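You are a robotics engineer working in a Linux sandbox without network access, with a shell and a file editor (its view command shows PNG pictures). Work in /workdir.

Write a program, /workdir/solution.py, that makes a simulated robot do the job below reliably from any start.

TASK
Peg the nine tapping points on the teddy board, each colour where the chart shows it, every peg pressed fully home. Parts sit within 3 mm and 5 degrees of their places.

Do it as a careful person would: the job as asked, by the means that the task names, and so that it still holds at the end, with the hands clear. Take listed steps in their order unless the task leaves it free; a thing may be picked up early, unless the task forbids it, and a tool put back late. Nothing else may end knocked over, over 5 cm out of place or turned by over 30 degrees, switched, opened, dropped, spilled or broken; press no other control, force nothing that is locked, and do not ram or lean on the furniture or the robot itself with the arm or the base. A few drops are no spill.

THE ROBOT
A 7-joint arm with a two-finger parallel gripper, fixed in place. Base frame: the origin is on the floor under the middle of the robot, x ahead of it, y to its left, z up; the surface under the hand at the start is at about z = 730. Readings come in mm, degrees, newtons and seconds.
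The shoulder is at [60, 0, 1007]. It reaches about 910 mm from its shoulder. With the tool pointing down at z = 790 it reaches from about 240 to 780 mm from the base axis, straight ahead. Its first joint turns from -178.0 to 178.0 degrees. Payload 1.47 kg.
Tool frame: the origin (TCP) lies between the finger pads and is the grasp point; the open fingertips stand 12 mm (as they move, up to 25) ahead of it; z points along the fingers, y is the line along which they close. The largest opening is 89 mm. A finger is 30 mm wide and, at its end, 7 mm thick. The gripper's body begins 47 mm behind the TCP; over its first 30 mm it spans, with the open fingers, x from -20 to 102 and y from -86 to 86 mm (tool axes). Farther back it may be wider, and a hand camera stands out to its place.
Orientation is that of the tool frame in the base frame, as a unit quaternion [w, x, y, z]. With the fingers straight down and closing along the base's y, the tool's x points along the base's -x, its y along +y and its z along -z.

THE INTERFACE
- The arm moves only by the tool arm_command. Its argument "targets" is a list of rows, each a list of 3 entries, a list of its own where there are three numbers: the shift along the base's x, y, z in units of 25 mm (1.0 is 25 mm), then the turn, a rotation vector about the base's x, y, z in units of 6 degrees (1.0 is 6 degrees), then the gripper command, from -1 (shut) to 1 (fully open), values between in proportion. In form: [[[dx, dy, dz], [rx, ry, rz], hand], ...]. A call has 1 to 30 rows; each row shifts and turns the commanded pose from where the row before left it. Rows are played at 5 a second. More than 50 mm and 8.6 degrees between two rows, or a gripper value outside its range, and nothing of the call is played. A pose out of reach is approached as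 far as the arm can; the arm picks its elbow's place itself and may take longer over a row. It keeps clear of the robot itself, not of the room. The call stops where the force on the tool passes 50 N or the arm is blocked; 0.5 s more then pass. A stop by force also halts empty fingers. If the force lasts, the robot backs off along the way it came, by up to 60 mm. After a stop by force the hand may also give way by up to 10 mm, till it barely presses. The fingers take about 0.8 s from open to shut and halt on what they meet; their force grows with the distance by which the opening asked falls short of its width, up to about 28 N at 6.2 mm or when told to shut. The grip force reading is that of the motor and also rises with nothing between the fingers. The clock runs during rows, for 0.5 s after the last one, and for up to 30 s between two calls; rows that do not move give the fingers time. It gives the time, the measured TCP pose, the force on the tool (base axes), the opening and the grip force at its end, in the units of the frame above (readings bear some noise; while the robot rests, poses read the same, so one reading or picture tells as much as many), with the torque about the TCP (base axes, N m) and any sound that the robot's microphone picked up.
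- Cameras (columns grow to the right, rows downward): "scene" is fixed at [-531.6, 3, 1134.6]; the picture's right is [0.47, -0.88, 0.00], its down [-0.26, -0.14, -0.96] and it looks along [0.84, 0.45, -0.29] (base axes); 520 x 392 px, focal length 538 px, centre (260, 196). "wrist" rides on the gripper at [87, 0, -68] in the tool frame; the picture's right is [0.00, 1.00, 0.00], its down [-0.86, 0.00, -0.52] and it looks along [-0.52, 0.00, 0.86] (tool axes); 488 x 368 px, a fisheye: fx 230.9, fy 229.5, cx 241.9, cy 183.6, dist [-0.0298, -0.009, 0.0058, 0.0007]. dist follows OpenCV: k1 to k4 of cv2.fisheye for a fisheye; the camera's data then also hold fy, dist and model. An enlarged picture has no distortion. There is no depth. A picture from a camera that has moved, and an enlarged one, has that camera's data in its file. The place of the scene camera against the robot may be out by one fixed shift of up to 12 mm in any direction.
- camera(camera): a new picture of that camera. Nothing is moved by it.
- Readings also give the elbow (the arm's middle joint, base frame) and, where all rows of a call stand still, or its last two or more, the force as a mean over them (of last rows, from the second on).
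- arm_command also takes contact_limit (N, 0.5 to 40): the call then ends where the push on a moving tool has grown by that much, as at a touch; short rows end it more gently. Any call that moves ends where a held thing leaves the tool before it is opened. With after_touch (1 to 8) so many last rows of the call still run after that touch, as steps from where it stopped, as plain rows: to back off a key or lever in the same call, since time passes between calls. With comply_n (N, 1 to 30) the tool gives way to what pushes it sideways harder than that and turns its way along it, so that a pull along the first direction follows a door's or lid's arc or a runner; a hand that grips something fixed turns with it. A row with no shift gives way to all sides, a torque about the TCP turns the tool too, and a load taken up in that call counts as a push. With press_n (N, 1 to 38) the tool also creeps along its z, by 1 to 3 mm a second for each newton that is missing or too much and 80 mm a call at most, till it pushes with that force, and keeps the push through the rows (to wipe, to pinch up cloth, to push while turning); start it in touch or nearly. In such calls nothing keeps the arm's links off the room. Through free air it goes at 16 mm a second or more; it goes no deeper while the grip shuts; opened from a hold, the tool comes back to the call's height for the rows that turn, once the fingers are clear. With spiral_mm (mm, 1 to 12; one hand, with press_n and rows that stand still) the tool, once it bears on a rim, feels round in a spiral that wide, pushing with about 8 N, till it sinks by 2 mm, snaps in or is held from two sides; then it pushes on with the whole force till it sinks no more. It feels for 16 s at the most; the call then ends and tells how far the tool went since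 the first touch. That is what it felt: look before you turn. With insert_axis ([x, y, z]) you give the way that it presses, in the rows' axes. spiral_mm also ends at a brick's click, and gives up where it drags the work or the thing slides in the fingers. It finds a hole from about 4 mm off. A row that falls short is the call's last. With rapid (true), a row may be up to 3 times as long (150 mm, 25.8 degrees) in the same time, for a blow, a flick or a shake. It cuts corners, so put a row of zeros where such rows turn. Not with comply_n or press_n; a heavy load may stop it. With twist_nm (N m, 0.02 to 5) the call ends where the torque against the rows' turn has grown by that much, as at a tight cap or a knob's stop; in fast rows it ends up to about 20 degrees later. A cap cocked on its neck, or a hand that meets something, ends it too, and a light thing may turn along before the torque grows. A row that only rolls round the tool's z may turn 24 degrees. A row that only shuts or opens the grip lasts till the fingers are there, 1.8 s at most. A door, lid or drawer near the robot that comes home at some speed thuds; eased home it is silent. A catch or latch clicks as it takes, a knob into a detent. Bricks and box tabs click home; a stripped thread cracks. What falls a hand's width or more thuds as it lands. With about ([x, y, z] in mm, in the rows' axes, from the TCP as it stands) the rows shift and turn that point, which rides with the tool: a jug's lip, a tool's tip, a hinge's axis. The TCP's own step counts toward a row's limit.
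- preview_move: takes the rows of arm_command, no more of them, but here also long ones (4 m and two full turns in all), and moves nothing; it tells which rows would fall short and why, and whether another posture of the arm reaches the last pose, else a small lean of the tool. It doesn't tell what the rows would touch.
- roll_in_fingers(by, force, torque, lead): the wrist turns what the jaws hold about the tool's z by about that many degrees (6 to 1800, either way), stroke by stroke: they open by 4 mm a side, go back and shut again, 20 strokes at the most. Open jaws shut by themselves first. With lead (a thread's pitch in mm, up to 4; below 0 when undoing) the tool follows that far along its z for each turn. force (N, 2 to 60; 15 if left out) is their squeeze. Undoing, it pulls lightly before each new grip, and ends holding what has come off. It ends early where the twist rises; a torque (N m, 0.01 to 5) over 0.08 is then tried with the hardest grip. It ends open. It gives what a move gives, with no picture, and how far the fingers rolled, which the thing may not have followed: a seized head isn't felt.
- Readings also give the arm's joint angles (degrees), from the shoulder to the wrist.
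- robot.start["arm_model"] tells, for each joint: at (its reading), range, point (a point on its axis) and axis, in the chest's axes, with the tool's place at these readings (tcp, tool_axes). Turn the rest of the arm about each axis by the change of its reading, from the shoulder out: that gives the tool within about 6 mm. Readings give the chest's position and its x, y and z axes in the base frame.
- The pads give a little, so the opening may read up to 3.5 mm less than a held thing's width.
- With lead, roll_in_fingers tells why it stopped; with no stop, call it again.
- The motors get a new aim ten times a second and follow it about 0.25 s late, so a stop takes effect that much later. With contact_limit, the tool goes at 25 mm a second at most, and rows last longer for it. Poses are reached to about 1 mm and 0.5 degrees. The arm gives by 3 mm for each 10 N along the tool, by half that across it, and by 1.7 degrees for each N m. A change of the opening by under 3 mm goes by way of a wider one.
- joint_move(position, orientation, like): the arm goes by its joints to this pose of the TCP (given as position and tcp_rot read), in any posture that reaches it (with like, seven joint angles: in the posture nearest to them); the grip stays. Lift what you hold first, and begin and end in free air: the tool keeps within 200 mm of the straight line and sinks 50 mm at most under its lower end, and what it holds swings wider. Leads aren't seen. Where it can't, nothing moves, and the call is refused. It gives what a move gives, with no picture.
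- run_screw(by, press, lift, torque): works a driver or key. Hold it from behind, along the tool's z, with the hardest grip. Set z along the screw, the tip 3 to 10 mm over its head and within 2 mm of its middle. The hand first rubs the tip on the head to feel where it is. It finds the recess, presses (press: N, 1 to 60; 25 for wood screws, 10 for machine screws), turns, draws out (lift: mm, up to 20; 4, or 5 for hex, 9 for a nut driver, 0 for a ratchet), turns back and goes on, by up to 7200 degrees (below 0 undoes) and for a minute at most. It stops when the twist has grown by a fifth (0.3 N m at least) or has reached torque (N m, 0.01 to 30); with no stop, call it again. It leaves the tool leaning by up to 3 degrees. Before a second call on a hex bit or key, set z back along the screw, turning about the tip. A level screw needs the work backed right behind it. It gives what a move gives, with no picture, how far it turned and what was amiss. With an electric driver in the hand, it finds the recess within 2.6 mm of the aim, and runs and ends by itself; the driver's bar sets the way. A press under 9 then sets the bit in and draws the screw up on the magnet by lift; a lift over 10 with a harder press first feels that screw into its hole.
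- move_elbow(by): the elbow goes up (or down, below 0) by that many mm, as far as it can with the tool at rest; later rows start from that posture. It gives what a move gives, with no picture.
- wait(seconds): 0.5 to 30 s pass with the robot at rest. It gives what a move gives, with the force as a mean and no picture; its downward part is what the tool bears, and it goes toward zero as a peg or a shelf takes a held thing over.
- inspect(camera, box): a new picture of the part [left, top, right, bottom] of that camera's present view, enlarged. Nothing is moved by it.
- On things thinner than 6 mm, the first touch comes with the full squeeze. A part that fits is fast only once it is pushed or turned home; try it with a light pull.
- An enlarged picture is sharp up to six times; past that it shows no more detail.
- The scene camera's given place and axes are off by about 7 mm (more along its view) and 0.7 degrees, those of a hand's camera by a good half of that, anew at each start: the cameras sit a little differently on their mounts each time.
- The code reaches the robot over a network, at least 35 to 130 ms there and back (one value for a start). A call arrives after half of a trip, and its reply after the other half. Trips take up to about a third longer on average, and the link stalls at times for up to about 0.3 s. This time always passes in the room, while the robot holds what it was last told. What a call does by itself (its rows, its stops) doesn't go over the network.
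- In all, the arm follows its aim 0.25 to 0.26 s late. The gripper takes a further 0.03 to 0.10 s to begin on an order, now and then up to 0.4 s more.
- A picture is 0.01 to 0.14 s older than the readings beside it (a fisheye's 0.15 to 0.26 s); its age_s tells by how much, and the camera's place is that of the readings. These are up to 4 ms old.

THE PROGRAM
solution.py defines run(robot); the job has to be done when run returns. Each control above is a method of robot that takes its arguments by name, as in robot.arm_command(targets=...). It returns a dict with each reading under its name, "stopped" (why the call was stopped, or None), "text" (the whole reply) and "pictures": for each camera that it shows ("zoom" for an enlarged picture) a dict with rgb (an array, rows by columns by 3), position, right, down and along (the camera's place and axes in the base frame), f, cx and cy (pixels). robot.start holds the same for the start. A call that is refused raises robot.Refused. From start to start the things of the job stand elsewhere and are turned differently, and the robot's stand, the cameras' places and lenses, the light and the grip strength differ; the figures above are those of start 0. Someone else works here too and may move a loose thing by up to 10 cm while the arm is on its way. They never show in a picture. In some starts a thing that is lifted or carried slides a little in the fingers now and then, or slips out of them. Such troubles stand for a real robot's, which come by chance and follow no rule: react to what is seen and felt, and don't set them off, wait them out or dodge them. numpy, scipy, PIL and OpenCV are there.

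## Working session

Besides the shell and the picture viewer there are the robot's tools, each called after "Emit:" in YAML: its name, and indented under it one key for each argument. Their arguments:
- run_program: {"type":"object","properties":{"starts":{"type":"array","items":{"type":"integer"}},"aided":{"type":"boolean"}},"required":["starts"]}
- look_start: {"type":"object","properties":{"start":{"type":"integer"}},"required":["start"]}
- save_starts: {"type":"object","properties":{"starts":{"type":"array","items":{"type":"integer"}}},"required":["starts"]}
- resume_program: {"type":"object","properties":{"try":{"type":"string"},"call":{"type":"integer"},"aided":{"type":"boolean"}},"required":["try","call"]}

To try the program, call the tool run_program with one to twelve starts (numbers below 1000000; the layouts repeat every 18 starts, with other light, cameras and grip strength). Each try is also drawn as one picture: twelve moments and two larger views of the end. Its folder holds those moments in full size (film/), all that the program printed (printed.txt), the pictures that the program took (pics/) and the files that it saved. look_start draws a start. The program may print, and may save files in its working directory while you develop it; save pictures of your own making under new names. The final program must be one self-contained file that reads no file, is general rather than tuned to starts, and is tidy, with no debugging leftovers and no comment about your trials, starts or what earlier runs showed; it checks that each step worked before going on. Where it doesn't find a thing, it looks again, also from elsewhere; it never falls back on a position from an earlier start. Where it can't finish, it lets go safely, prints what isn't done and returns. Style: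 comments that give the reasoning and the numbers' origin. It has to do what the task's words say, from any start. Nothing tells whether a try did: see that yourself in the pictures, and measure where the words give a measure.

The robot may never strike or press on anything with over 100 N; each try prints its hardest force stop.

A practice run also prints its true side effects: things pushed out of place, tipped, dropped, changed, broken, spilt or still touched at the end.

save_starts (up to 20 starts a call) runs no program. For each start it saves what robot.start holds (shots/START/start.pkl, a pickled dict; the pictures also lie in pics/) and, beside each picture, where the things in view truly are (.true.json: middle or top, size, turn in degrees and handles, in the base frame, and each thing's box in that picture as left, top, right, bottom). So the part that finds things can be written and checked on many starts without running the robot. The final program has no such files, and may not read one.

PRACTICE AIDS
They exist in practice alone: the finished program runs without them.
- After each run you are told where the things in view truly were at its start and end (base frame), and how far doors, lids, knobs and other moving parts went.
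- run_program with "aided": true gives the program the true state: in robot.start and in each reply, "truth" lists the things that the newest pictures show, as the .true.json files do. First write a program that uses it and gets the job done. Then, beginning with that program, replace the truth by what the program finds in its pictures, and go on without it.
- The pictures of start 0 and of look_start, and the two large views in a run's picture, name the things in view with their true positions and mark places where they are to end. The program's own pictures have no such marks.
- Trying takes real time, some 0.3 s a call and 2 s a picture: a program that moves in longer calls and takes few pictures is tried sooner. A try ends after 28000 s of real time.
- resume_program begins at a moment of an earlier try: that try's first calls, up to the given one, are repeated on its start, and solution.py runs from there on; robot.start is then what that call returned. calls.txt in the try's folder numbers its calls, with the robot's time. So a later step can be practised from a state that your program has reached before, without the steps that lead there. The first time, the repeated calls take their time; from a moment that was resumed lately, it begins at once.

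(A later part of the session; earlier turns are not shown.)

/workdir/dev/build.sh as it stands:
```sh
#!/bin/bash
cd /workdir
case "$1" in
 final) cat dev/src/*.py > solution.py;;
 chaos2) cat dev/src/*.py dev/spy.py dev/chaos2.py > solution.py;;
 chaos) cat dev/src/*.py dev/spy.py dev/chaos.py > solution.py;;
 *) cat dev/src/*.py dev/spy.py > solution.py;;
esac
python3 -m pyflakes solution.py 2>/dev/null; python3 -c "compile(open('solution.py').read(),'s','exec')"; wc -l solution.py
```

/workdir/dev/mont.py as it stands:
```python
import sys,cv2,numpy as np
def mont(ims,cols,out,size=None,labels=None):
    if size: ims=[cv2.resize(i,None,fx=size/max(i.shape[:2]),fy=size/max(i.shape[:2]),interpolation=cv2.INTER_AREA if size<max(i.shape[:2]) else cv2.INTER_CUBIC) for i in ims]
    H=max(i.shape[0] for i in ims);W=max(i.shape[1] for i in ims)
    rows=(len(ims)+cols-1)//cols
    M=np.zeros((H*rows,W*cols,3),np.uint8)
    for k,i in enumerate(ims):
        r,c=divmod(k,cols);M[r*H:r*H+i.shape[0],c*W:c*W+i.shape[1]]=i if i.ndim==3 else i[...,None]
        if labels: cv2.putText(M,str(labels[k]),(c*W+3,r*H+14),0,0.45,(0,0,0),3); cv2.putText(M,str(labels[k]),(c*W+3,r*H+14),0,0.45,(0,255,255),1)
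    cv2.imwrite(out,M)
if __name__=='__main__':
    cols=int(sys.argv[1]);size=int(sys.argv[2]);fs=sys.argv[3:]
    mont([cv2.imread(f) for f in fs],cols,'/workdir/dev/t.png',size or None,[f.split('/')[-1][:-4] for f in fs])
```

```bash
cd /workdir; cat dev/src/70_job*
```

```text
# -------------------------------------------------------------------- the job
SURE = 0.14         # from close by, a peg's outline scores 0.17 or more, other things under 0.12
CARRY = 32.0        # over the board: 10 mm above the heads of the pegs in it
HOVER = 13.0        # from this height the hand camera sees the stem's end against the white ring
LEAST_GAP = 2 * HEAD_R - 3.5        # the opening reads no less than this with a head between the pads
TRIES = 8           # for each peg; a lying one takes three moves without any mishap
# Where to look for pegs, in board axes: round the board, then farther out.
NEAR_FIELDS = ((-170, -110), (-170, 110), (10, 170), (200, 110), (200, -110), (10, -170))
FAR_FIELDS = ((0, 0), (-330, -100), (-330, 120), (340, 170), (370, 0), (340, -150))


class Job:
    def __init__(self, robot):
        self.robot, self.arm = robot, Arm(robot)
        self.eyes = Eyes(robot, self.arm)
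        self.table = None
        self.points = {}            # colour: the name of its point, after the chart
        self.home = set()           # colours that are pressed home
        self.tries = dict.fromkeys(HUES, 0)
        self.held = None            # the Peg in the fingers, in tool axes

    def hole(self, colour):
        return self.table.at(*POINTS[self.points[colour]])

    def seat(self, colour):
        """A peg as it has to end."""
        return Peg(self.hole(colour) + HEAD_L / 2 * UP, -UP)

    # ------------------------------------------------------------- looking
    def look(self, target, distance, radius, prefer, without=()):
        spread = min(24.0, np.degrees(radius / distance))
        pose = find_view(self.arm, self.table, target, distance, prefer, without, spread)
        travel(self.arm, self.table, *pose, self.held, within=20)
        return self.eyes.enlarged(target, radius)

    def look_twice(self, target, distance, radius, without=()):
        """Two views of a place, aslant and far enough apart to tell depth.  The
        lanes beside the board are best seen along their length."""
        views = []

        def prefer(rays, tools):
            cost = (beyond(angle(rays, -UP), 27, 40) / 6) ** 2 + (rays @ self.table.axes[:, 0] / 0.5) ** 2
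            return cost + sum((beyond(angle(rays, unit(target - v.eye)), 48, 180) / 8) ** 2 for v in views)

        for _ in range(2):
            views.append(self.look(target, distance, radius, prefer, without))
        return views

    def survey(self, fields):
        views = []
        for x, y in fields:
            try:
                views += self.look_twice(self.table.at(x, y, 5), 290, 170, HUES)
            except Trouble as trouble:
                print(f"no view of the field at ({x:.0f}, {y:.0f}): {trouble}")
        return views

    def find_board(self):
        """Looks down from high up, first where the start's pictures suggest."""
        level = np.array([*self.arm.shoulder[:2], TABLE_Z + BOARD[2]])
        hints = [spot_board(View(picture), level + 150 * X, 750)
                 for picture in self.robot.start["pictures"].values()]
        away = max(hints, key=lambda hint: hint[0])[1] - level
        for aside in (0, -50, 50, -100, 100, -150, 150):
            heading = np.degrees(np.arctan2(away[1], away[0])) + aside
            out = turn(UP, heading)[:, 0]
            supposed = Table(level + 520 * out, heading - 90)
            try:
                pose = find_view(self.arm, supposed, supposed.origin, 430, along(0.45 * out - UP))
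                travel(self.arm, supposed, *pose)
            except Trouble:
                continue
            score, origin, yaw = spot_board(self.eyes.whole(), supposed.origin, 350)
            if score > 0.6:
                self.table = Table(origin, yaw)
                return
        raise Trouble("the board was not found")

    def measure_board(self):
        """Views with the hand turned and leant in different ways, which tells the
        camera's errors from the board's place."""
        views, used = [], []

        def prefer(rays, tools):
            return (beyond(angle(rays, -UP), 0, 30) / 8) ** 2 + sum(
                (beyond(norm(turn_between(tool, tools)), 80, 180) / 20) ** 2
                + (beyond(angle(tools[:, :, 2], tool[:, 2]), 25, 180) / 12) ** 2 for tool in used[-2:])

        for count in range(1, 7):
            views.append(self.look(self.table.at(-5, 18), 290, 135, prefer))
            used.append(self.arm.tool)
            try:
                if count >= 3:
                    self.eyes.mount = calibrate(views, self.table, self.eyes.mount)
                    return views
            except Trouble as trouble:
                print(f"{trouble}; looking again")
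        raise Trouble("the board could not be measured")

    def track_board(self):
        """The board is loose: looks whether it has been pushed."""
        table = self.table
        score, origin, yaw = spot_board(self.look(table.origin, 340, 260, along(-UP, 25)), table.origin, 130)
        moved = norm(origin - table.origin) + 2 * norm(turn_between(table.axes, turn(UP, yaw)))
        if score > 0.6 and moved > 4:           # the match is good to 2 mm and 1 degree
            self.move_board(origin, yaw)

    def move_board(self, origin, yaw):
        self.table.set_board(origin, yaw)
        self.table.pegs.update({colour: self.seat(colour) for colour in self.home})

    def find_chart(self):
        """The chart stands behind the bear's head."""
        for x, distance in ((-60, 340), (0, 400), (-140, 380), (80, 380)):
            try:
                view = self.look(self.table.at(x, 290, 110), distance, 0.68 * distance,
                                 along(self.table.axes @ [0, 0.75, -0.66], 20))
                self.table.chart, self.points = read_chart(view, self.table)
                return
            except Trouble as trouble:
                print(f"{trouble}; looking again")
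        raise Trouble("the chart could not be read")

    def prepare(self):
        self.arm.aim_fingers(2 * HEAD_R + PLAY)
        if self.arm.twist() > 40:
            self.arm.untwist()
        self.find_board()
        table, views = self.table, self.measure_board()
        table.white = ring_white(views, table)
        self.find_chart()
        views += self.survey(NEAR_FIELDS)
        self.eyes.mount = calibrate(views, table, self.eyes.mount)
        table.clutter = find_strips(views, table)
        table.clutter += find_clutter(views, table)
        leads = {colour: possible_pegs(views, table, colour, table.at(20, 0), 380) for colour in HUES}
        table.pegs = {colour: found[0][1] for colour, found in leads.items() if found}
        # All pegs are in the way of the hand, so doubts are cleared before any is touched.
        for colour, found in leads.items():
            if not found or (len(found) > 1 and found[1][0] > found[0][0] - 0.1):
                self.note_place(colour, [peg for _, peg in found])

    def guesses(self, colour, leads, near):
        """Places to look for a peg: the likely ones, then round about, then everywhere."""
        table = self.table
        yield from leads
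        for point in near:
            views = self.survey([table.on_board(point)[:2]])
            yield from (peg for _, peg in possible_pegs(views, table, colour, point, 190))
        for fields in (NEAR_FIELDS, FAR_FIELDS):
            views = self.survey(fields)
            yield from (peg for _, peg in possible_pegs(views, table, colour, table.at(20, 0), 480))

    def locate(self, colour, leads, near=()):
        """Measures a peg from close by; gives the evidence of it."""
        table = self.table
        table.pegs.pop(colour, None)
        for guess in self.guesses(colour, leads, [*near, *(peg.head for peg in leads[:1])]):
            table.pegs[colour] = guess
            try:
                views = self.look_twice(guess.head, 170, 52, [colour])
            except Trouble:
                continue
            for score, peg in possible_pegs(views, table, colour, guess.head, 36):
                if score > SURE:
                    # Any other peg that was thought to be in this very place is not.
                    table.pegs = {c: p for c, p in table.pegs.items() if norm(p.head - peg.head) > HEAD_R}
                    table.pegs[colour] = peg
                    self.home.intersection_update(table.pegs)
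                    return [Evidence(view, colour, table) for view in views]
        table.pegs.pop(colour, None)
        raise Trouble("the peg was not found")

    def note_place(self, colour, leads, near=()):
        """Locates a peg so that the hand keeps clear of it; its turn comes later."""
        try:
            self.locate(colour, leads, near)
        except Trouble as trouble:
            print(f"{colour}: {trouble}")

    # ------------------------------------------------------------ handling
    def in_hand(self):
        """The held peg in the base frame."""
        return Peg(self.arm.place + self.arm.tool @ self.held.head, self.arm.tool @ self.held.axis)

    def height(self):
        """Of the held peg's lowest point over the board's top; below 0 in a hole."""
        shape = peg_shape(self.in_hand())
        return (shape[:, 2] - shape[:, 3]).min() - self.table.origin[2]

    def pose_for(self, head, axis, tool):
        """The pose nearest to an orientation that gives the held peg this place and axis."""
        now = tool @ self.held.axis
        tool = turn(unit(np.cross(now, axis)), angle(now, axis)) @ tool
        return head - tool @ self.held.head, tool

    def grasp(self, colour, place, tool, width, evidence):
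        arm, peg, out = self.arm, self.table.pegs[colour], way_out(tool)
        arm.aim_fingers(width + PLAY)
        travel(arm, self.table, place + BACK_OFF * out, tool)
        # Someone may have moved the peg while the arm was on its way.  The fingers
        # may hide it from this view, so every third try goes ahead regardless.
        last = Evidence(self.eyes.enlarged(peg.head, 40), colour, self.table)
        _, seen = fit_peg(evidence + [last], peg, 1.0)
        if fit_peg([last], seen, 0.7)[0] < SURE / 2 and self.tries[colour] % 3:
            raise Trouble("the peg is no longer where it was")
        place = place + seen.head - peg.head
        arm.move(place + 24 * out, tool)
        if arm.move(place, tool, step=3, contact_limit=4):
            arm.settle(place, tool)
        elif norm(arm.place - place) < 2.5:     # a fingertip on the table
            arm.shift(out)
        else:
            arm.missed.append((place, tool))
            raise Trouble("the fingers met something on the way down")
        arm.set_fingers(0)
        if not LEAST_GAP < arm.gap < width + 2.5:
            raise Trouble(f"the fingers shut to {arm.gap:.1f} mm instead of {width:.0f}")
        self.held = Peg((seen.head - arm.place) @ arm.tool, seen.axis @ arm.tool)
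        if arm.gap < 2 * HEAD_R + 2.5:          # the pads have centred the head and turned it square
            self.held = Peg(self.held.head * [1, 0, 1], unit(self.held.axis * [1, 0, 1]))

    def lift(self):
        """Slowly at first, for the stem may be in a hole."""
        arm = self.arm
        if not (arm.shift(STEM_L * UP, step=3.5, contact_limit=10)
                and arm.shift(max(0, CARRY - self.height()) * UP)):
            raise Trouble("the peg did not come up: " + str(arm.reading["stopped"]))

    def let_go(self, colour):
        """Lessens the load, opens a little and rises clear."""
        arm = self.arm
        if arm.force[2] > 5:        # half of it: to take off all might draw the peg up
            arm.shift(0.15 * arm.force[2] * UP)
        if self.held is not None:
            self.table.pegs[colour] = self.seat(colour) if colour in self.home else self.in_hand()
        self.held = None
        if arm.grip < -0.9:
            arm.set_fingers(max(arm.gap, 2 * HEAD_R) + PLAY - 1)
        clear = self.table.origin[2] + CARRY + FINGER_END + 10
        if arm.place[2] < clear:
            arm.shift(18 * way_out(arm.tool), step=6)
            arm.shift(max(0, clear - arm.place[2]) * UP)

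    def hover(self, colour, site, grip):
        """Takes the held peg over a site and some way down, and measures from both
        heights how it now sits in the fingers.  Gives the upper view."""
        arm, table = self.arm, self.table
        place, tool = site.pose(grip, arm.tool)
        shape = peg_shape(Peg(place + tool @ self.held.head, tool @ self.held.axis))
        place = place + (table.origin[2] + CARRY - (shape[:, 2] - shape[:, 3]).min()) * UP
        travel(arm, table, place, tool, self.held, [colour])
        shots = []
        for drop in (0, CARRY - HOVER):
            if drop and not arm.shift(-drop * UP, step=5, contact_limit=3):
                arm.shift(5 * UP)
            if arm.gap < LEAST_GAP:
                raise Trouble("the peg slipped out")
            view = self.eyes.enlarged(self.in_hand().head - (22 - drop) * UP, 46 - drop / 2)
            shots.append((Edges(view, table), arm.place, arm.tool))
        self.held = fit_held(shots, self.held)
        return shots[0][0].view

    def carry(self, colour, site, grip):
        """Brings the held peg over a site, by another pose if it has slid so far
        that the planned one can't be trusted.  Gives a view of the site."""
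        for _ in range(3):
            view = self.hover(colour, site, grip)
            if (norm(self.held.head - site.grips.head[grip]) < 4
                    and angle(self.held.axis, site.grips.axis[grip]) < 10):
                return view
            site, grip = site_as_held(self.arm, self.table, colour, site.peg, site.seat, self.held), 0
            if site is None:
                break
            self.lift()
        raise Trouble("the peg has slid too far in the fingers")

    def put_down(self, colour, peg):
        arm = self.arm
        place, tool = self.pose_for(*peg, arm.tool)
        if arm.move(place + 4 * UP, tool, contact_limit=3):
            arm.shift(-10 * UP, step=1, contact_limit=1.5)
        self.let_go(colour)

    def enter(self, hole, spiral):
        """Puts the stem's end into a hole; tells whether it went in.  From 4 mm
        deep on, the hole's ribs brake it."""
        arm = self.arm
        place, tool = self.pose_for(hole + (TIP + 4) * UP, -UP, arm.tool)
        if arm.move(place, tool, contact_limit=4):
            arm.settle(place, tool)
            arm.shift(-10 * UP, step=1.5, contact_limit=4)
        if -4 < self.height() < 8:
            arm.press(5, spiral_mm=spiral)
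        return self.height() <= -4

    def insert(self, colour, site, grip):
        arm, table = self.arm, self.table
        for spiral in (5, 8):
            view, hole = self.carry(colour, site, grip), self.hole(colour)
            # Measured in the same picture as the peg, the hole shares its errors.
            ring = find_ring(view, hole, 6) if angle(unit(view.eye - hole), UP) < 50 else hole
            if ring is not None and norm(ring - hole) > 2:
                self.move_board(table.origin + ring - hole, table.yaw)
            arm.snapped = False
            if (ring is not None or spiral > 5) and self.enter(hole if ring is None else ring, spiral):
                break
            self.lift()
            self.track_board()
            site, grip = site_as_held(arm, table, colour, self.seat(colour), True, self.held), 0
            if site is None:
                raise Trouble("the peg can't be put in as it is held")
        else:
            raise Trouble("the stem did not find the hole")
        proud = pad_reach(*self.held) + 1.5 - HEAD_L / 2
        if proud <= 0:
            self.press(colour)
        else:
            arm.ease()
            arm.shift(-max(0, STEM_L - proud + self.height()) * UP, step=1.2, contact_limit=6)
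            arm.ease()
        self.let_go(colour)

    def press(self, colour):
        """Presses the held peg till it snaps home, which takes about 7 N; from
        15 N on it would slide in the fingers.  Pushing bends the arm outward,
        which jams the stem and drags the board, so it gives way between pushes."""
        arm = self.arm
        for force in (5, 10, 11, 13):
            if not arm.snapped:
                arm.ease()
                arm.press(force)
        if arm.snapped:             # a push ends at the snap, which can come 1 mm short of the bottom
            arm.ease()
            arm.press(11)
            self.home.add(colour)

    def press_again(self, colour, evidence):
        """Grips a peg that stands in its own hole, and presses it home."""
        arm, peg, seat = self.arm, self.table.pegs[colour], self.seat(colour)
        site = Site(arm, self.table, colour, seat, seat=True)
        _, grip = best_grip(site, site)
        if grip is None:
            raise Trouble("no room to press the peg home")
        place, tool = site.pose(grip, arm.tool)
        arm.snapped = False
        self.grasp(colour, place + peg.head - seat.head, tool, GRIPS.width[grip], evidence)
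        held = self.in_hand()
        if angle(held.axis, -UP) > 2.5:         # set upright about the stem's middle
            pivot = TIP - STEM_L / 2
            arm.move(*self.pose_for(held.head + pivot * (held.axis + UP), -UP, tool), contact_limit=6)
        self.press(colour)
        if self.height() < 1.2 - STEM_L:        # one that was home already makes no sound
            self.home.add(colour)
        self.let_go(colour)

    def shove(self, colour):
        """Pushes a peg into the open, and looks where it and those near its way have gone."""
        arm, table = self.arm, self.table
        loose = {c: peg for c, peg in table.pegs.items() if c not in self.home}
        place, tool, stroke = plan_shove(arm, table, colour, loose)
        arm.aim_fingers(0)
        travel(arm, table, place + BACK_OFF * UP, tool)
        if not (arm.move(place, tool, step=3, contact_limit=3)
                and arm.shift(stroke, step=4, contact_limit=4)):
            arm.missed.append((place, tool))
        way = np.linspace(place, arm.place, 20) + FINGER_END * tool[:, 2]
        arm.shift(5 * unit(place + 5 * UP - arm.place))
        arm.shift(BACK_OFF * UP)
        arm.aim_fingers(2 * HEAD_R + PLAY)
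        for other, peg in loose.items():
            if other == colour or peg_distance(way, peg).min() < 2 * TIP:
                self.note_place(other, [], [way[-1], peg.head])

    def peg_in(self, colour):
        """One move of a peg: into its hole, or to where it can be gripped better."""
        arm, table = self.arm, self.table
        evidence = self.locate(colour, [table.pegs[colour]] if colour in table.pegs else [])
        peg = table.pegs[colour]
        tip = peg.head + TIP * peg.axis - self.hole(colour)
        if norm(tip[:2]) < 2 * HOLE_R and tip[2] < -3 and angle(peg.axis, -UP) < 16:
            self.press_again(colour, evidence)
            return
        _, grip, source, goal = plan(arm, table, colour, self.seat(colour), 6 + 4 * self.tries[colour])
        if grip is None:
            self.shove(colour)
            return
        self.grasp(colour, *source.pose(grip, arm.tool), GRIPS.width[grip], evidence)
        self.lift()
        if goal.seat:
            self.insert(colour, goal, grip)
        else:
            self.carry(colour, goal, grip)
            self.put_down(colour, goal.peg)

    def set_aside(self, colour):
        """Puts the held peg down on a free part of the board."""
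        self.lift()
        for peg in resting_places(self.table, colour):
            site = site_as_held(self.arm, self.table, colour, peg, False, self.held)
            if site is not None:
                self.carry(colour, site, 0)
                self.put_down(colour, peg)
                return
        raise Trouble("no place to put the peg down")

    def recover(self, colour):
        """After trouble: empties the hand without dropping anything, and finds a
        peg that has fallen, since it may lie in the way of the next."""
        arm = self.arm
        if self.held is not None and arm.gap > HEAD_R:
            try:
                self.set_aside(colour)
            except Trouble as trouble:
                print(f"{colour}: {trouble}")
                if arm.gap > HEAD_R:
                    arm.shift(-max(0, self.height() + BOARD[2] + 2) * UP, step=2.5, contact_limit=2)
        fallen = self.held is not None and arm.gap <= HEAD_R
        self.let_go(colour)
        if fallen:
            self.note_place(colour, [], [arm.place])

    # ---------------------------------------------------------- the order
    def next_colour(self, colours):
        """Easy pegs go first, which makes room for the awkward ones."""
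        costs = {}
        for colour in sorted(colours, key=lambda c: self.tries[c]):
            costs[colour] = 1000 + self.tries[colour]
            if colour in self.table.pegs:
                cost = plan(self.arm, self.table, colour, self.seat(colour), np.inf)[0]
                costs[colour] = min(cost, 100) + 2 * max(0, self.tries[colour] - 1)
                if costs[colour] < 2:
                    break
        return min(costs, key=costs.get)

    def check_board(self):
        """Looks at the pegs in the board; gives the colours that don't look right.
        From this far, a peg's place is told to within 3 mm."""
        views = self.look_twice(self.table.at(-10, 15, 25), 260, 125, HUES)
        fits = {colour: fit_peg([Evidence(view, colour, self.table) for view in views], self.seat(colour), 2)
                for colour in self.home}
        return {colour for colour, (score, peg) in fits.items()
                if score < 0.7 * SURE or norm(peg.head - self.seat(colour).head) > 4.5}

    def work(self):
        doubted = set()
        while True:
            colours = [colour for colour in HUES if colour not in self.home and self.tries[colour] < TRIES]
            if not colours:
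                # A peg in doubt is measured from close by and pressed again, which settles it.
                colours = sorted(self.check_board() - doubted)
                if not colours:
                    return
                print("looking closer at: " + ", ".join(colours))
                doubted.update(colours)
                self.home.difference_update(colours)
            colour = self.next_colour(colours)
            self.tries[colour] += 1
            try:
                self.peg_in(colour)
            except (Trouble, self.robot.Refused) as trouble:
                print(f"{colour}: {trouble}")
                self.recover(colour)


def run(robot):
    job = Job(robot)
    for _ in range(3):
        try:
            if not job.points or not job.table.pegs:
                job.prepare()
            job.work()
            break
        except (Trouble, robot.Refused) as trouble:
            print(trouble)
    missing = [colour for colour in HUES if colour not in job.home]
    print("not done: " + ", ".join(missing) if missing else "all nine pegs are home")
```

```bash
cd /workdir; cat dev/src/60_plan*; cat dev/rep.py dev/t36.py dev/off.py dev/spy.py; ls runs
```

```text
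# ---------------------------------------------------------------------- grips
PLAY = 8.0                          # the fingers open by so much more than the peg's width
FINGER_ROOM = 2.5                   # left between the fingertips and the board
BACK_OFF = 45.0                     # from a grip to the pose before it

# The peg in tool axes, the tool in the peg's axes, and the width between the pads.
Grips = namedtuple("Grips", "head axis tool width cost")


def pad_reach(heads, axes):
    """How far the pads reach from the middle of a held head toward its stem."""
    return FINGER_HALF * np.abs(axes[..., 0]) + FINGER_END * axes[..., 2] - dot(heads, axes)


def side_grips():
    """Grips across the head: good if its straight part lies well inside the pads."""
    slant, x, z = grid(np.arange(-142.5, 143, 7.5), np.arange(-12, 13, 3), np.arange(14.5, 29, 1.5))
    heads, axes = np.stack([x, 0 * x, z], 1), turn(Y, slant)[:, :, 2]
    line = heads[:, None] + np.arange(DOME - HEAD_L / 2 + 0.25, HEAD_L / 2, 0.5)[:, None] * axes[:, None]
    inside = np.minimum(FINGER_HALF - np.abs(line[..., 0]), FINGER_END - line[..., 2])
    length = 0.5 * np.clip(inside / 3, 0, 1).sum(1)
    # Pointing away from the hand camera, the stem hides behind the head.
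    hidden = np.minimum(3, (beyond(angle(axes, unit(heads - HAND_CAMERA)), 48, 180) / 10) ** 2)
    cost = (beyond(length, 10, 99) / 2) ** 2 + (x / 14) ** 2 + (slant / 60) ** 2 + hidden
    return [a[length > 6] for a in (heads, axes, turn(Y, -slant), 0 * x + 2 * HEAD_R, cost)]


def askew_grips():
    """Grips for a lying peg with no room at its sides: from end to end, or at
    an angle, where the pads hold it by two corners or turn it square."""
    skew, lean, x, z = grid([a for a in range(0, 360, 5) if a % 180], range(-30, 31, 15),
                            np.arange(-10, 11, 2.5), (17, 20))
    frames = turn(Y, lean) @ turn(UP, skew)
    # The corners of the peg's outline: along it, across it, and their radius.
    corners = np.array([(DOME - HEAD_L / 2, HEAD_R - DOME, DOME), (HEAD_L / 2, HEAD_R, 0),
                        (TIP - 2, STEM_R - 2, 2)])
    corners = np.vstack([corners, corners * [1, -1, 1]])
    touched = []
    for way in (-1, 1):
        points = apply(frames[:, None], corners * [1, 1, 0]) + way * corners[:, 2:] * Y
        reach = way * points[..., 1]
        nearest = (reach > reach.max(1, keepdims=True) - 0.01)[..., None]
        touched.append((points * nearest).sum(1) / nearest.sum(1))
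    middle = np.stack([x, 0 * x, z], 1)
    heads, half = middle - (touched[1] + touched[0]) / 2, (touched[1] - touched[0]) / 2
    inside = np.minimum(FINGER_HALF - np.abs(x) - np.abs(half[:, 0]), FINGER_END - z - np.abs(half[:, 2]))
    # The more slanted the line between the two corners, the likelier they slip.
    cost = 7 + (beyond(inside, 7, 99) / 2) ** 2 + (angle(unit(half), Y) / 25) ** 2
    good = (inside > 1.5) & (np.abs(heads[:, 0]) < FINGER_HALF - 3)
    return [a[good] for a in (heads, frames[..., 0], np.swapaxes(frames[..., [1, 2, 0]], 1, 2),
                              np.round(2 * half[:, 1]), cost)]


GRIPS = Grips(*map(np.concatenate, zip(side_grips(), askew_grips())))


def one_grip(held, width):
    """The grip on a peg that is held."""
    aside = Y if held.axis[1] == 0 else unit(np.cross(UP, held.axis))
    tool = np.array([np.cross(aside, held.axis), aside, held.axis])
    return Grips(*(np.array([part]) for part in (*held, tool, width, 0.0)))


def way_out(tools):
    """The most upward direction in which the open fingers can leave a peg."""
    return unit(UP - tools[..., 2:, 1] * tools[..., 1])


class Site:
    """A place for a peg, and for each grip and each roll about the peg's axis
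    the hand's pose there and its cost.  Room is checked only when asked for."""

    def __init__(self, arm, table, colour, peg, seat=False, grips=GRIPS):
        self.table, self.colour, self.peg, self.seat, self.grips = table, colour, peg, seat, grips
        level, other = across(peg.axis)
        rolls = np.arange(0, 360, 15) if angle(peg.axis, -UP) < 60 else np.add.outer(
            range(0, 360, 90), (-37, -26, -16, -8, 0, 8, 16, 26, 37)).ravel()
        frames = turn(peg.axis, rolls) @ np.stack([-other, level, peg.axis], 1)
        self.tools = frames[None] @ grips.tool[:, None]
        self.places = peg.head - apply(self.tools, grips.head[:, None])
        self.costs = np.zeros(self.places.shape[:2])
        if seat:
            # Pads that reach past the head leave it proud, to be pressed home
            # afterwards.  The stem stands by itself from about half its length on.
            proud = np.maximum(0, pad_reach(grips.head, grips.axis) + FINGER_ROOM - HEAD_L / 2)[:, None]
            self.places += proud[..., None] * UP
            self.costs += np.where(proud > 7, np.inf, 2 * (proud > 0) + (proud / 3.5) ** 2)
        up = self.tools[..., 2, :]
        lean = np.degrees(np.arccos(np.clip(-up[..., 2], -1, 1)))
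        lowest = (self.places[..., 2] + FINGER_END * up[..., 2] - 13.5 * np.abs(up[..., 0])
                  - ((grips.width[:, None] + PLAY) / 2 + 7) * np.abs(up[..., 1]))
        over_board = (np.abs(table.on_board(peg.head)[:2]) < BOARD[:2] / 2 - FINGER_HALF).all()
        under = table.origin[2] if over_board else table.z
        self.costs[(lean > 62) | (lowest < under + 1.2)] = np.inf
        some = np.isfinite(self.costs)
        self.costs[some] += (lean[some] / 40) ** 2 + np.maximum(
            *(arm.strain(self.places[some] + rise * UP, self.tools[some]) for rise in (0, BACK_OFF)))
        self.checked = np.zeros(len(grips.cost), bool)
        if seat and any(peg_distance(peg.head, p) < HEAD_R for c, p in table.pegs.items() if c != colour):
            self.costs[:] = np.inf

    def check(self, some):
        """Adds the cost of little room, at the peg and on the way to it."""
        some = some[~self.checked[some]]
        self.checked[some] = True
        for width in np.unique(self.grips.width[some]):
            same = some[self.grips.width[some] == width]
            which, rolls = np.nonzero(np.isfinite(self.costs[same]))
            if not len(rolls):
                continue
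            places, tools = self.places[same[which], rolls], self.tools[same[which], rolls]
            # The first test is for touching; the others, begun a little higher so
            # that the surface under the peg doesn't count, are for a margin.
            room = np.array([self.table.clearance(places + rise * way_out(tools), tools,
                                                  hand_shape(width + PLAY), [self.colour], far=7)
                             for rise in (0, 3, 12, 26, BACK_OFF)])
            self.costs[same[which], rolls] += np.where(
                room.min(0) < 1.2, np.inf, (beyond(room[1:].min(0), 6, 99) / 1.6) ** 2)

    def pose(self, grip, like):
        """The best pose for a grip; of equal ones, the nearest to an orientation."""
        roll = np.argmin(self.costs[grip] + norm(turn_between(like, self.tools[grip])) / 200)
        return self.places[grip, roll], self.tools[grip, roll]


def site_as_held(arm, table, colour, peg, seat, held):
    """The Site for putting a peg somewhere as it is held; None if that can't be done."""
    site = Site(arm, table, colour, peg, seat, one_grip(held, arm.gap))
    site.check(np.array([0]))
    return site if np.isfinite(site.costs).any() else None


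def best_grip(source, goal, under=np.inf):
    """(cost, index) of the best grip that works at two sites, if it costs less than `under`."""
    while True:
        costs = GRIPS.cost + source.costs.min(1) + goal.costs.min(1)
        order = np.argsort(costs)[:(costs < under).sum()]
        if not len(order):
            return np.inf, None
        unchecked = order[~(source.checked & goal.checked)[order]]
        if order[0] not in unchecked:
            return costs[order[0]], order[0]
        source.check(unchecked[:16])
        goal.check(unchecked[:16][np.isfinite(source.costs[unchecked[:16]].min(1))])


def resting_places(table, colour):
    """Poses in which a peg can lie or stand on the board, clear of its edges,
    its holes and other pegs."""
    others = [peg for c, peg in table.pegs.items() if c != colour]
    for x, y in ((0, -95), (55, -5), (-45, -95), (45, -105), (20, 70)):
        lying = [Peg(table.at(x, y, HEAD_R), axis) for axis in turn(UP, np.arange(0, 360, 45))[:, :, 0]]
        for peg in lying + [Peg(table.at(x, y, TIP), -UP)]:
            if all(peg_distance(peg_shape(peg)[:, :3], other).min() > 22 for other in others):
                yield peg


def plan(arm, table, colour, seat, detour):
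    """(cost, grip, source, goal) for a peg's next move.  The goal is its seat;
    or, where a grip that can take it up can't put it in, a place to lay it
    down and grip it anew, which costs `detour` more."""
    source, seat = Site(arm, table, colour, table.pegs[colour]), Site(arm, table, colour, seat, seat=True)
    best = (*best_grip(source, seat), source, seat)
    if best[0] > detour + 4:
        for peg in resting_places(table, colour):
            rest = Site(arm, table, colour, peg)
            second, _ = best_grip(rest, seat, best[0] - detour)
            if np.isfinite(second):
                first, grip = best_grip(source, rest, best[0] - detour - second)
                if grip is not None:
                    best = (first + second + detour, grip, source, rest)
    return best


def plan_shove(arm, table, colour, loose):
    """(place, tool, stroke) for the shut fingers to push a peg over the table
    into the open.  Other loose pegs in its way may go along."""
    peg, shape = table.pegs[colour], hand_shape(0)
    if peg.head[2] > table.origin[2]:
        raise Trouble("no room to grip the peg, and if pushed it would fall")
    middle = peg.head + STEM_L / 2 * peg.axis * [1, 1, 0]

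    def pushes(x):
        # `tips` is where the fingertips begin: from the peg, in the axes of the push.
        heading, spin, lean, tips, length = x[:, 0], x[:, 1], x[:, 2:4], x[:, 4:7], x[:, 7:]
        frames, tools = turn(UP, heading), orientation(lean @ [X, Y], heading + spin)
        places = middle + apply(frames, tips) - FINGER_END * tools[:, :, 2]
        return places, tools, frames[:, :, 0] * (length - tips[:, :1] - TIP), frames[:, :, 0] * length

    def faults(x):
        """By how many mm a push is too tight, misses the peg, or takes it toward
        the table's edge, which lies a hand's width before the board."""
        places, tools, strokes, ways = pushes(x)
        parts = np.linspace(0.125, 1, 8)
        room = np.min([table.clearance(places + rise * UP, tools, shape, far=5) for rise in (0, 15, BACK_OFF)]
                      + [table.clearance(places + part * strokes, tools, shape, loose, 5) for part in parts]
                      + [table.distance(middle + part * ways) - STEM_R for part in parts], 0)
        return (beyond(room, FINGER_ROOM, 99)
                + beyond(x[:, 4:], [-90, -10, -HEAD_R, 30], [-15, 10, 0, 320]).sum(1)
                + beyond(table.on_board(middle + ways)[:, 1], -BOARD[1] / 2 - TIP, 999))

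    def score(x, part):
        places, tools, strokes, ways = pushes(x)
        strain = sum(np.minimum(arm.strain(places + way, tools), 30) for way in (BACK_OFF * UP, strokes))
        # The peg should end with room for a finger on every side, and in easy reach.
        awkward = (beyond(table.distance(middle + ways), 32, 999) / 1.5
                   + beyond(norm(middle + ways - arm.shoulder), 450, 750) / 15)
        return -(10 - 9 * part) * faults(x) - strain / 2 - awkward - norm(ways) / 100

    outward = np.cross(unit((middle - arm.shoulder) * [1, 1, 0]), UP)[:2]
    found = []
    for heading in table.yaw + np.arange(0, 360, 45):
        starts = np.array([[heading, spin, *(lean * outward), -40, 0, -2, length] for spin, lean, length
                           in zip(*grid(range(0, 360, 90), (0, 20, 40), range(40, 321, 40)))])
        start = starts[np.argmax(score(starts, 1))]
        found.append(climb(score, start, np.array([4, 10, 12, 12, 10, 5, 2, 30]), rounds=14, count=100))
    best = max(found, key=lambda f: f[0])[1][None]
    if faults(best)[0] > 1:
        raise Trouble("no room to grip the peg or to push it")
    return [part[0] for part in pushes(best)[:3]]


exec(open('/workdir/dev/off.py').read())
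def pics(d,upto=9999):
    out={}
    for f in glob.glob(d+'/pics/*_zoom.json'):
        n=int(os.path.basename(f).split('_')[0])
        if n<=upto:
            p=json.load(open(f)); p['rgb']=cv2.imread(f[:-4]+'png')[:,:,::-1].copy(); out[n]=p
    return dict(sorted(out.items()))
exec(open('/workdir/dev/rep.py').read())
P=pics('/workdir/runs/018_start112',999)
tb=Table([460,250,757],-90); V={n:View(p) for n,p in P.items() if n<=43}
m=calibrate([V[n] for n in (6,9,11)],tb,np.zeros(6)); tb.white=ring_white([V[n] for n in (6,9,11)],tb)
for v in V.values(): v.set_mount(m)
tb.chart,_=read_chart(V[14],tb); vs=[v for n,v in V.items() if n!=14]; m=calibrate(vs,tb,m); print(m,tb.origin,tb.white)
tb.clutter=find_strips(vs,tb); tb.clutter+=find_clutter(vs,tb); print(len(tb.clutter))
pickle.dump((m,tb.origin,tb.yaw,tb.white,tuple(tb.chart),[tuple(c) for c in tb.clutter]),open('/tmp/s112.pkl','wb'))
for c in HUES: print(c,[(round(s,2),p.head.round(0)) for s,p in possible_pegs(vs,tb,c,tb.at(20,0),380)])
ims=[];lab=[]
for c,h in (('pink',[462,-8,755.]),('white',[463,473,755.])):
    h=np.array(h); k=0
    for n,p in P.items():
        v=View(p,m)
        if norm(v.eye-h)<200 and v.covers(v.pixels(h),60) and v.focal[0]>500:
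            s=fit_peg([Evidence(v,c,tb)],Peg(h,-UP),1.5)
            print(c,n,round(s[0],2),(s[1].head-h).round(1),v.sample(v.pixels(h)[None,None])[0,0]/tb.white); k+=1
            if k<7: ims.append(draw(v,s[1])); lab.append('%s %d %.2f'%(c,n,s[0]))
mont(ims,6,'/tmp/m.png',300,lab)
import sys,pickle,time,glob,json,re; sys.path.insert(0,'/workdir/dev')
for f in sorted(glob.glob('/workdir/dev/src/*.py')): exec(compile(open(f).read(),f,'exec'))
from mont import mont
np.set_printoptions(precision=2,suppress=True,linewidth=200)
def logs(pat='runs/00[89]*'):
    for d in sorted(glob.glob('/workdir/'+pat),key=lambda d:int(d.split('start')[1])):
        D=pickle.load(open(d+'/log.pkl','rb')); yield int(d.split('start')[1]),D,{e['name']:e for e in D['log']}
def bgr(rgb): return np.clip(rgb,0,255).astype(np.uint8)[:,:,::-1].copy()
import os
cal=pickle.load(open('/workdir/dev/cal.pkl','rb'))
def white_of(L,m,tb):
    w=[]
    for i in range(3):
        v=View(L['board%d'%i]['pic'],m)
        ring=np.array([tb.at(*p)+7.6*turn(UP,np.arange(0,360,30))[:,:,0] for p in POINTS.values()])
        w.append(np.median(v.sample(v.pixels(ring)).reshape(-1,3),0))
    return np.mean(w,0)
def draw(v,peg,im=None,col=(0,255,255)):
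    im=bgr(v.rgb) if im is None else im
    P,n,sh=outline(peg.head[None],peg.axis[None],v.eye)
    for p in v.pixels(P[0][sh[0]]): cv2.circle(im,(int(p[0]*16),int(p[1]*16)),24,col,-1,cv2.LINE_AA,4)
    return im

# ---- development wrapper: logs, uses truth only for printing
import pickle, time as _time
_run=run; LOG=open('log.txt','w'); PICS=[]
def say(*a): print(*a,file=LOG,flush=True)
def r1(v): return np.round(np.asarray(v,float),1).tolist()
class Spy:
    def __init__(s,robot): s.r=robot; s.start=robot.start; s.Refused=robot.Refused; s.T={}; s.n=0; s.t=0
    def __getattr__(s,name):
        f=getattr(s.r,name)
        def g(**k):
            o=f(**k); s.n+=1; s.t=o.get('time_s',s.t)
            for t in o.get('truth',[]): s.T[t['name']]=t
            if name=='arm_command':
                a=np.array([r[0] for r in k['targets']]).sum(0)*25; opt={x:y for x,y in k.items() if x not in('targets','insert_axis')}
                extra=[l for l in o['text'].split('\n') if any(w in l for w in ('heard','spiral','touch','short'))]
                say('   #%d t%.0f'%(s.n,s.t),len(k['targets']),r1(a),opt or '','->',o['position'],'F',o.get('mean force',o['contact_force']),'gap',o['finger_gap'],(o['stopped'] or '')[:64],' '.join(extra)[:150])
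            else:
                say('   #%d'%s.n,name,o.get('joint angles',''))
                for p in o.get('pictures',{}).values(): PICS.append(dict(n=s.n,pic=p,reading={x:y for x,y in o.items() if x!='pictures'}))
            return o
        return g
def err(job,colour,peg):
    t=job.robot.T.get(colour+' peg')
    return '' if t is None else 'err %s tilt %.1f/%s'%(r1(peg.head+7*peg.axis-t['centre']),angle(peg.axis,-UP),t.get('tilt'))
def wrap(name,after=None):
    f=getattr(Job,name)
    def g(self,*a,**k):
        say(name,a[0] if a and isinstance(a[0],str) else r1(a[0]-self.table.origin) if name=='move_board' else '','cpu %.0f'%_time.process_time())
        try: r=f(self,*a,**k)
        except Trouble as e: say('TROUBLE in',name,e); raise
        if after: say('=',name,after(self,a,r))
        return r
    setattr(Job,name,g)
for n in ('find_board','measure_board','find_chart','survey','put_down','press','press_again','set_aside','track_board','move_board','let_go','lift','recover','shove','check_board','peg_in'): wrap(n)
wrap('prepare',lambda j,a,r:(r1(j.table.origin),r1(j.table.yaw),r1(j.eyes.mount),len(j.table.clutter),{c:err(j,c,p) for c,p in j.table.pegs.items()}))
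wrap('locate',lambda j,a,r:(a[0],r1(j.table.on_board(j.table.pegs[a[0]].head)),err(j,a[0],j.table.pegs[a[0]])))
wrap('grasp',lambda j,a,r:(a[0],r1(j.held.head),r1(np.degrees(np.arctan2(j.held.axis[0],j.held.axis[2]))),'lean %.0f'%angle(j.arm.tool[:,2],-UP),j.arm.reading['joint angles']))
wrap('hover',lambda j,a,r:(a[0],r1(j.held.head),r1(np.degrees(np.arctan2(j.held.axis[0],j.held.axis[2]))),err(j,a[0],j.in_hand())))
wrap('insert'); wrap('enter',lambda j,a,r:(r,r1(a[0]-j.hole(min(j.points,key=lambda c:norm(j.hole(c)-a[0])))),r1(j.height())))
def _wrapf(name,show):
    f=globals()[name]
    def g(*a,**k):
        r=f(*a,**k); say('  ~',name,show(a,r)); return r
    globals()[name]=g
_wrapf('fit_held',lambda a,r:(r1(a[1].head),r1(np.degrees(np.arctan2(a[1].axis[0],a[1].axis[2]))),r1(r.head-a[1].head),r1(angle(r.axis,a[1].axis))))
_wrapf('possible_pegs',lambda a,r:(a[2],[(round(float(s),2),r1(a[1].on_board(p.head)),int(angle(p.axis,-UP))) for s,p in r]))
_wrapf('spot_board',lambda a,r:(round(r[0],2),r1(r[1]),r[2]))
_wrapf('plan',lambda a,r:(a[2],round(float(r[0]),1),r[3].seat))
_wrapf('plan_shove',lambda a,r:(a[2],r1(a[1].on_board(r[0]+25*r[1][:,2])),r1(lean_and_spin(r[1])[0]),r1(r[2]@a[1].axes)))
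_fit=fit_peg
def fit_peg(ev,guess,spread):
    r=_fit(ev,guess,spread)
    if spread!=1.5: say('  ~ fit',ev[0].colour,len(ev),round(float(r[0]),2),r1(r[1].head-guess.head),r1(angle(r[1].axis,guess.axis)))
    return r
JOB=[None]; _init=Job.__init__
def init(self,robot): _init(self,robot); JOB[0]=self
Job.__init__=init
def run(robot):
    spy=Spy(robot)
    try: _run(spy)
    finally:
        j=JOB[0]; print('t=%.0f calls=%d cpu=%.0f'%(spy.t,spy.n,_time.process_time()),'tries',''.join(str(v) for v in j.tries.values()))
        for p in PICS: p['pic']={k:(cv2.imencode('.png',v)[1] if k=='rgb' else v) for k,v in p['pic'].items()}
        tb=j.table
        pickle.dump(dict(start=robot.start,pics=PICS,mount=j.eyes.mount,white=tb and tb.white,table=tb and dict(origin=tb.origin,yaw=tb.yaw,chart=tb.chart and tuple(tb.chart),clutter=[tuple(c) for c in tb.clutter],pegs={c:tuple(p) for c,p in tb.pegs.items()})),open('log.pkl','wb'))
002_start17
004_start17
005_start1
006_start9
007_start21
008_start11
008_start13
008_start16
009_start0
009_start1
009_start10
009_start14
009_start15
009_start17
009_start29
009_start3
009_start4
009_start5
009_start7
009_start8
010_start4
010_start9
011_start0
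011_start3
011_start4
011_start9
012_start1
012_start11
012_start13
012_start14
012_start16
012_start17
013_start10
013_start12
013_start15
013_start19
013_start2
013_start5
013_start6
013_start7
013_start8
014_start20
014_start25
014_start26
014_start33
015_start19
015_start20
015_start26
015_start33
016_start19
016_start21
016_start22
016_start27
017_start100
017_start101
017_start102
017_start103
017_start104
017_start105
017_start106
017_start107
017_start108
018_start109
018_start110
018_start111
018_start112
018_start113
018_start114
018_start115
018_start116
018_start117
019_start112
```

```bash
cd /workdir; bash dev/build.sh final; cmp solution.py dev/final_a.py; cp -r dev/src dev/src_v4; ls shots | tr '\n' ' '; ls shots/112 shots/112/pics; cat dev/held.py dev/mont.py; ls runs/018_start112 | head; ls runs/018_start112/pics | head -20
```

```text
1712 solution.py
0 1 10 11 112 12 13 14 15 16 17 18 19 2 20 200 201 202 203 204 205 206 207 208 209 21 210 211 212 213 214 215 216 217 218 22 23 24 25 26 27 28 29 3 30 31 32 33 34 35 4 49 5 52 6 7 8 9 shots/112:
pics
start.pkl

shots/112/pics:
000_scene.json
000_scene.png
000_scene.true.json
000_wrist.json
000_wrist.png
000_wrist.true.json
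exec(open('/workdir/dev/off.py').read())
def quat(q): w,x,y,z=q; return Rotation.from_quat([x,y,z,w]).as_matrix()
def axes_of(p): return np.stack([unit(p[k]) for k in ('right','down','along')],1)
def load(d):
    D=pickle.load(open(d+'/log.pkl','rb'))
    for p in D['pics']: p['pic']['rgb']=cv2.imdecode(p['pic']['rgb'],1)
    w=D['start']['pictures']['wrist']; R0=quat(D['start']['tcp_rot']); K=axes_of(w).T@R0; off=(np.array(w['position'])-D['start']['position'])@R0
    for p in D['pics']:
        p['tool']=axes_of(p['pic'])@K; p['place']=np.array(p['pic']['position'])-p['tool']@off
        p['T']={t['name']:t for t in p['reading'].get('truth',[])}
    D['L']=open(d+'/log.txt').read().split('\n'); D['P']={p['n']:p for p in D['pics']}
    return D
def table_of(D):
    t=D['table']; tb=Table(t['origin'],t['yaw']); tb.white=D['white']; tb.chart=t['chart'] and Box(*t['chart']); tb.clutter=[Box(*c) for c in t['clutter']]; return tb
def held_cases(pat):
    out=[]
    for d in sorted(glob.glob('/workdir/'+pat)):
        if not os.path.exists(d+'/log.pkl'): continue
        D=load(d); L=D['L']; g=None; tb=table_of(D)
        for i,l in enumerate(L):
            if l.startswith('= grasp'): g=eval(l[8:]); first=True
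            if '~ fit_held' in l:
                ns=[int(re.match(r'   #(\d+)',x)[1]) for x in L[i-5:i] if 'inspect' in x][-2:]; ps=[D['P'][n] for n in ns]
                if abs(g[1][1])>3: continue
                prior=Peg(np.array(g[1]),turn(Y,g[2])[:,2]); p=ps[-1]
                T=p['T'].get(g[0]+' peg')
                if T is None: continue
                c=(np.array(T['centre'])-p['place'])@p['tool']-(prior.head+7*prior.axis)
                out.append(dict(d=d.split('/')[-1],n=ns[0],shots=[(q['pic'],D['mount'],q['place'],q['tool']) for q in ps],colour=g[0],prior=tuple(prior),white=D['white'],origin=tb.origin,yaw=tb.yaw,off=c,dt=angle(p['tool']@prior.axis,-UP)-T['tilt'],first=first)); first=False
    return out
def held_set():
    C=pickle.load(open('/workdir/dev/held.pkl','rb'))
    for c in C:
        tb=c['tb']=Table(c['origin'],c['yaw']); tb.white=c['white']; c['prior']=Peg(*c['prior']); c['views']=[View(s[0],s[1]) for s in c['shots']]
    return C
if __name__=='__main__':
    C=held_cases(sys.argv[1])
    for c in C:
        if norm(c['off'])>2.3 or abs(c['dt'])>2.5: print(c['d'],c['n'],c['colour'],c['off'].round(1),round(c['dt'],1),c['first'])
    print(len(C)); pickle.dump(C,open('/workdir/dev/held.pkl','wb'))
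import sys,cv2,numpy as np
def mont(ims,cols,out,size=None,labels=None):
    if size: ims=[cv2.resize(i,None,fx=size/max(i.shape[:2]),fy=size/max(i.shape[:2]),interpolation=cv2.INTER_AREA if size<max(i.shape[:2]) else cv2.INTER_CUBIC) for i in ims]
    H=max(i.shape[0] for i in ims);W=max(i.shape[1] for i in ims)
    rows=(len(ims)+cols-1)//cols
    M=np.zeros((H*rows,W*cols,3),np.uint8)
    for k,i in enumerate(ims):
        r,c=divmod(k,cols);M[r*H:r*H+i.shape[0],c*W:c*W+i.shape[1]]=i if i.ndim==3 else i[...,None]
        if labels: cv2.putText(M,str(labels[k]),(c*W+3,r*H+14),0,0.45,(0,0,0),3); cv2.putText(M,str(labels[k]),(c*W+3,r*H+14),0,0.45,(0,255,255),1)
    cv2.imwrite(out,M)
if __name__=='__main__':
    cols=int(sys.argv[1]);size=int(sys.argv[2]);fs=sys.argv[3:]
    mont([cv2.imread(f) for f in fs],cols,'/workdir/dev/t.png',size or None,[f.split('/')[-1][:-4] for f in fs])
calls.txt
film
film.png
pics
printed.txt
solution.py
000_scene.json
000_scene.png
000_wrist.json
000_wrist.png
004_wrist.json
004_wrist.png
006_zoom.json
006_zoom.png
009_zoom.json
009_zoom.png
011_zoom.json
011_zoom.png
014_zoom.json
014_zoom.png
016_zoom.json
016_zoom.png
019_zoom.json
019_zoom.png
021_zoom.json
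021_zoom.png
```

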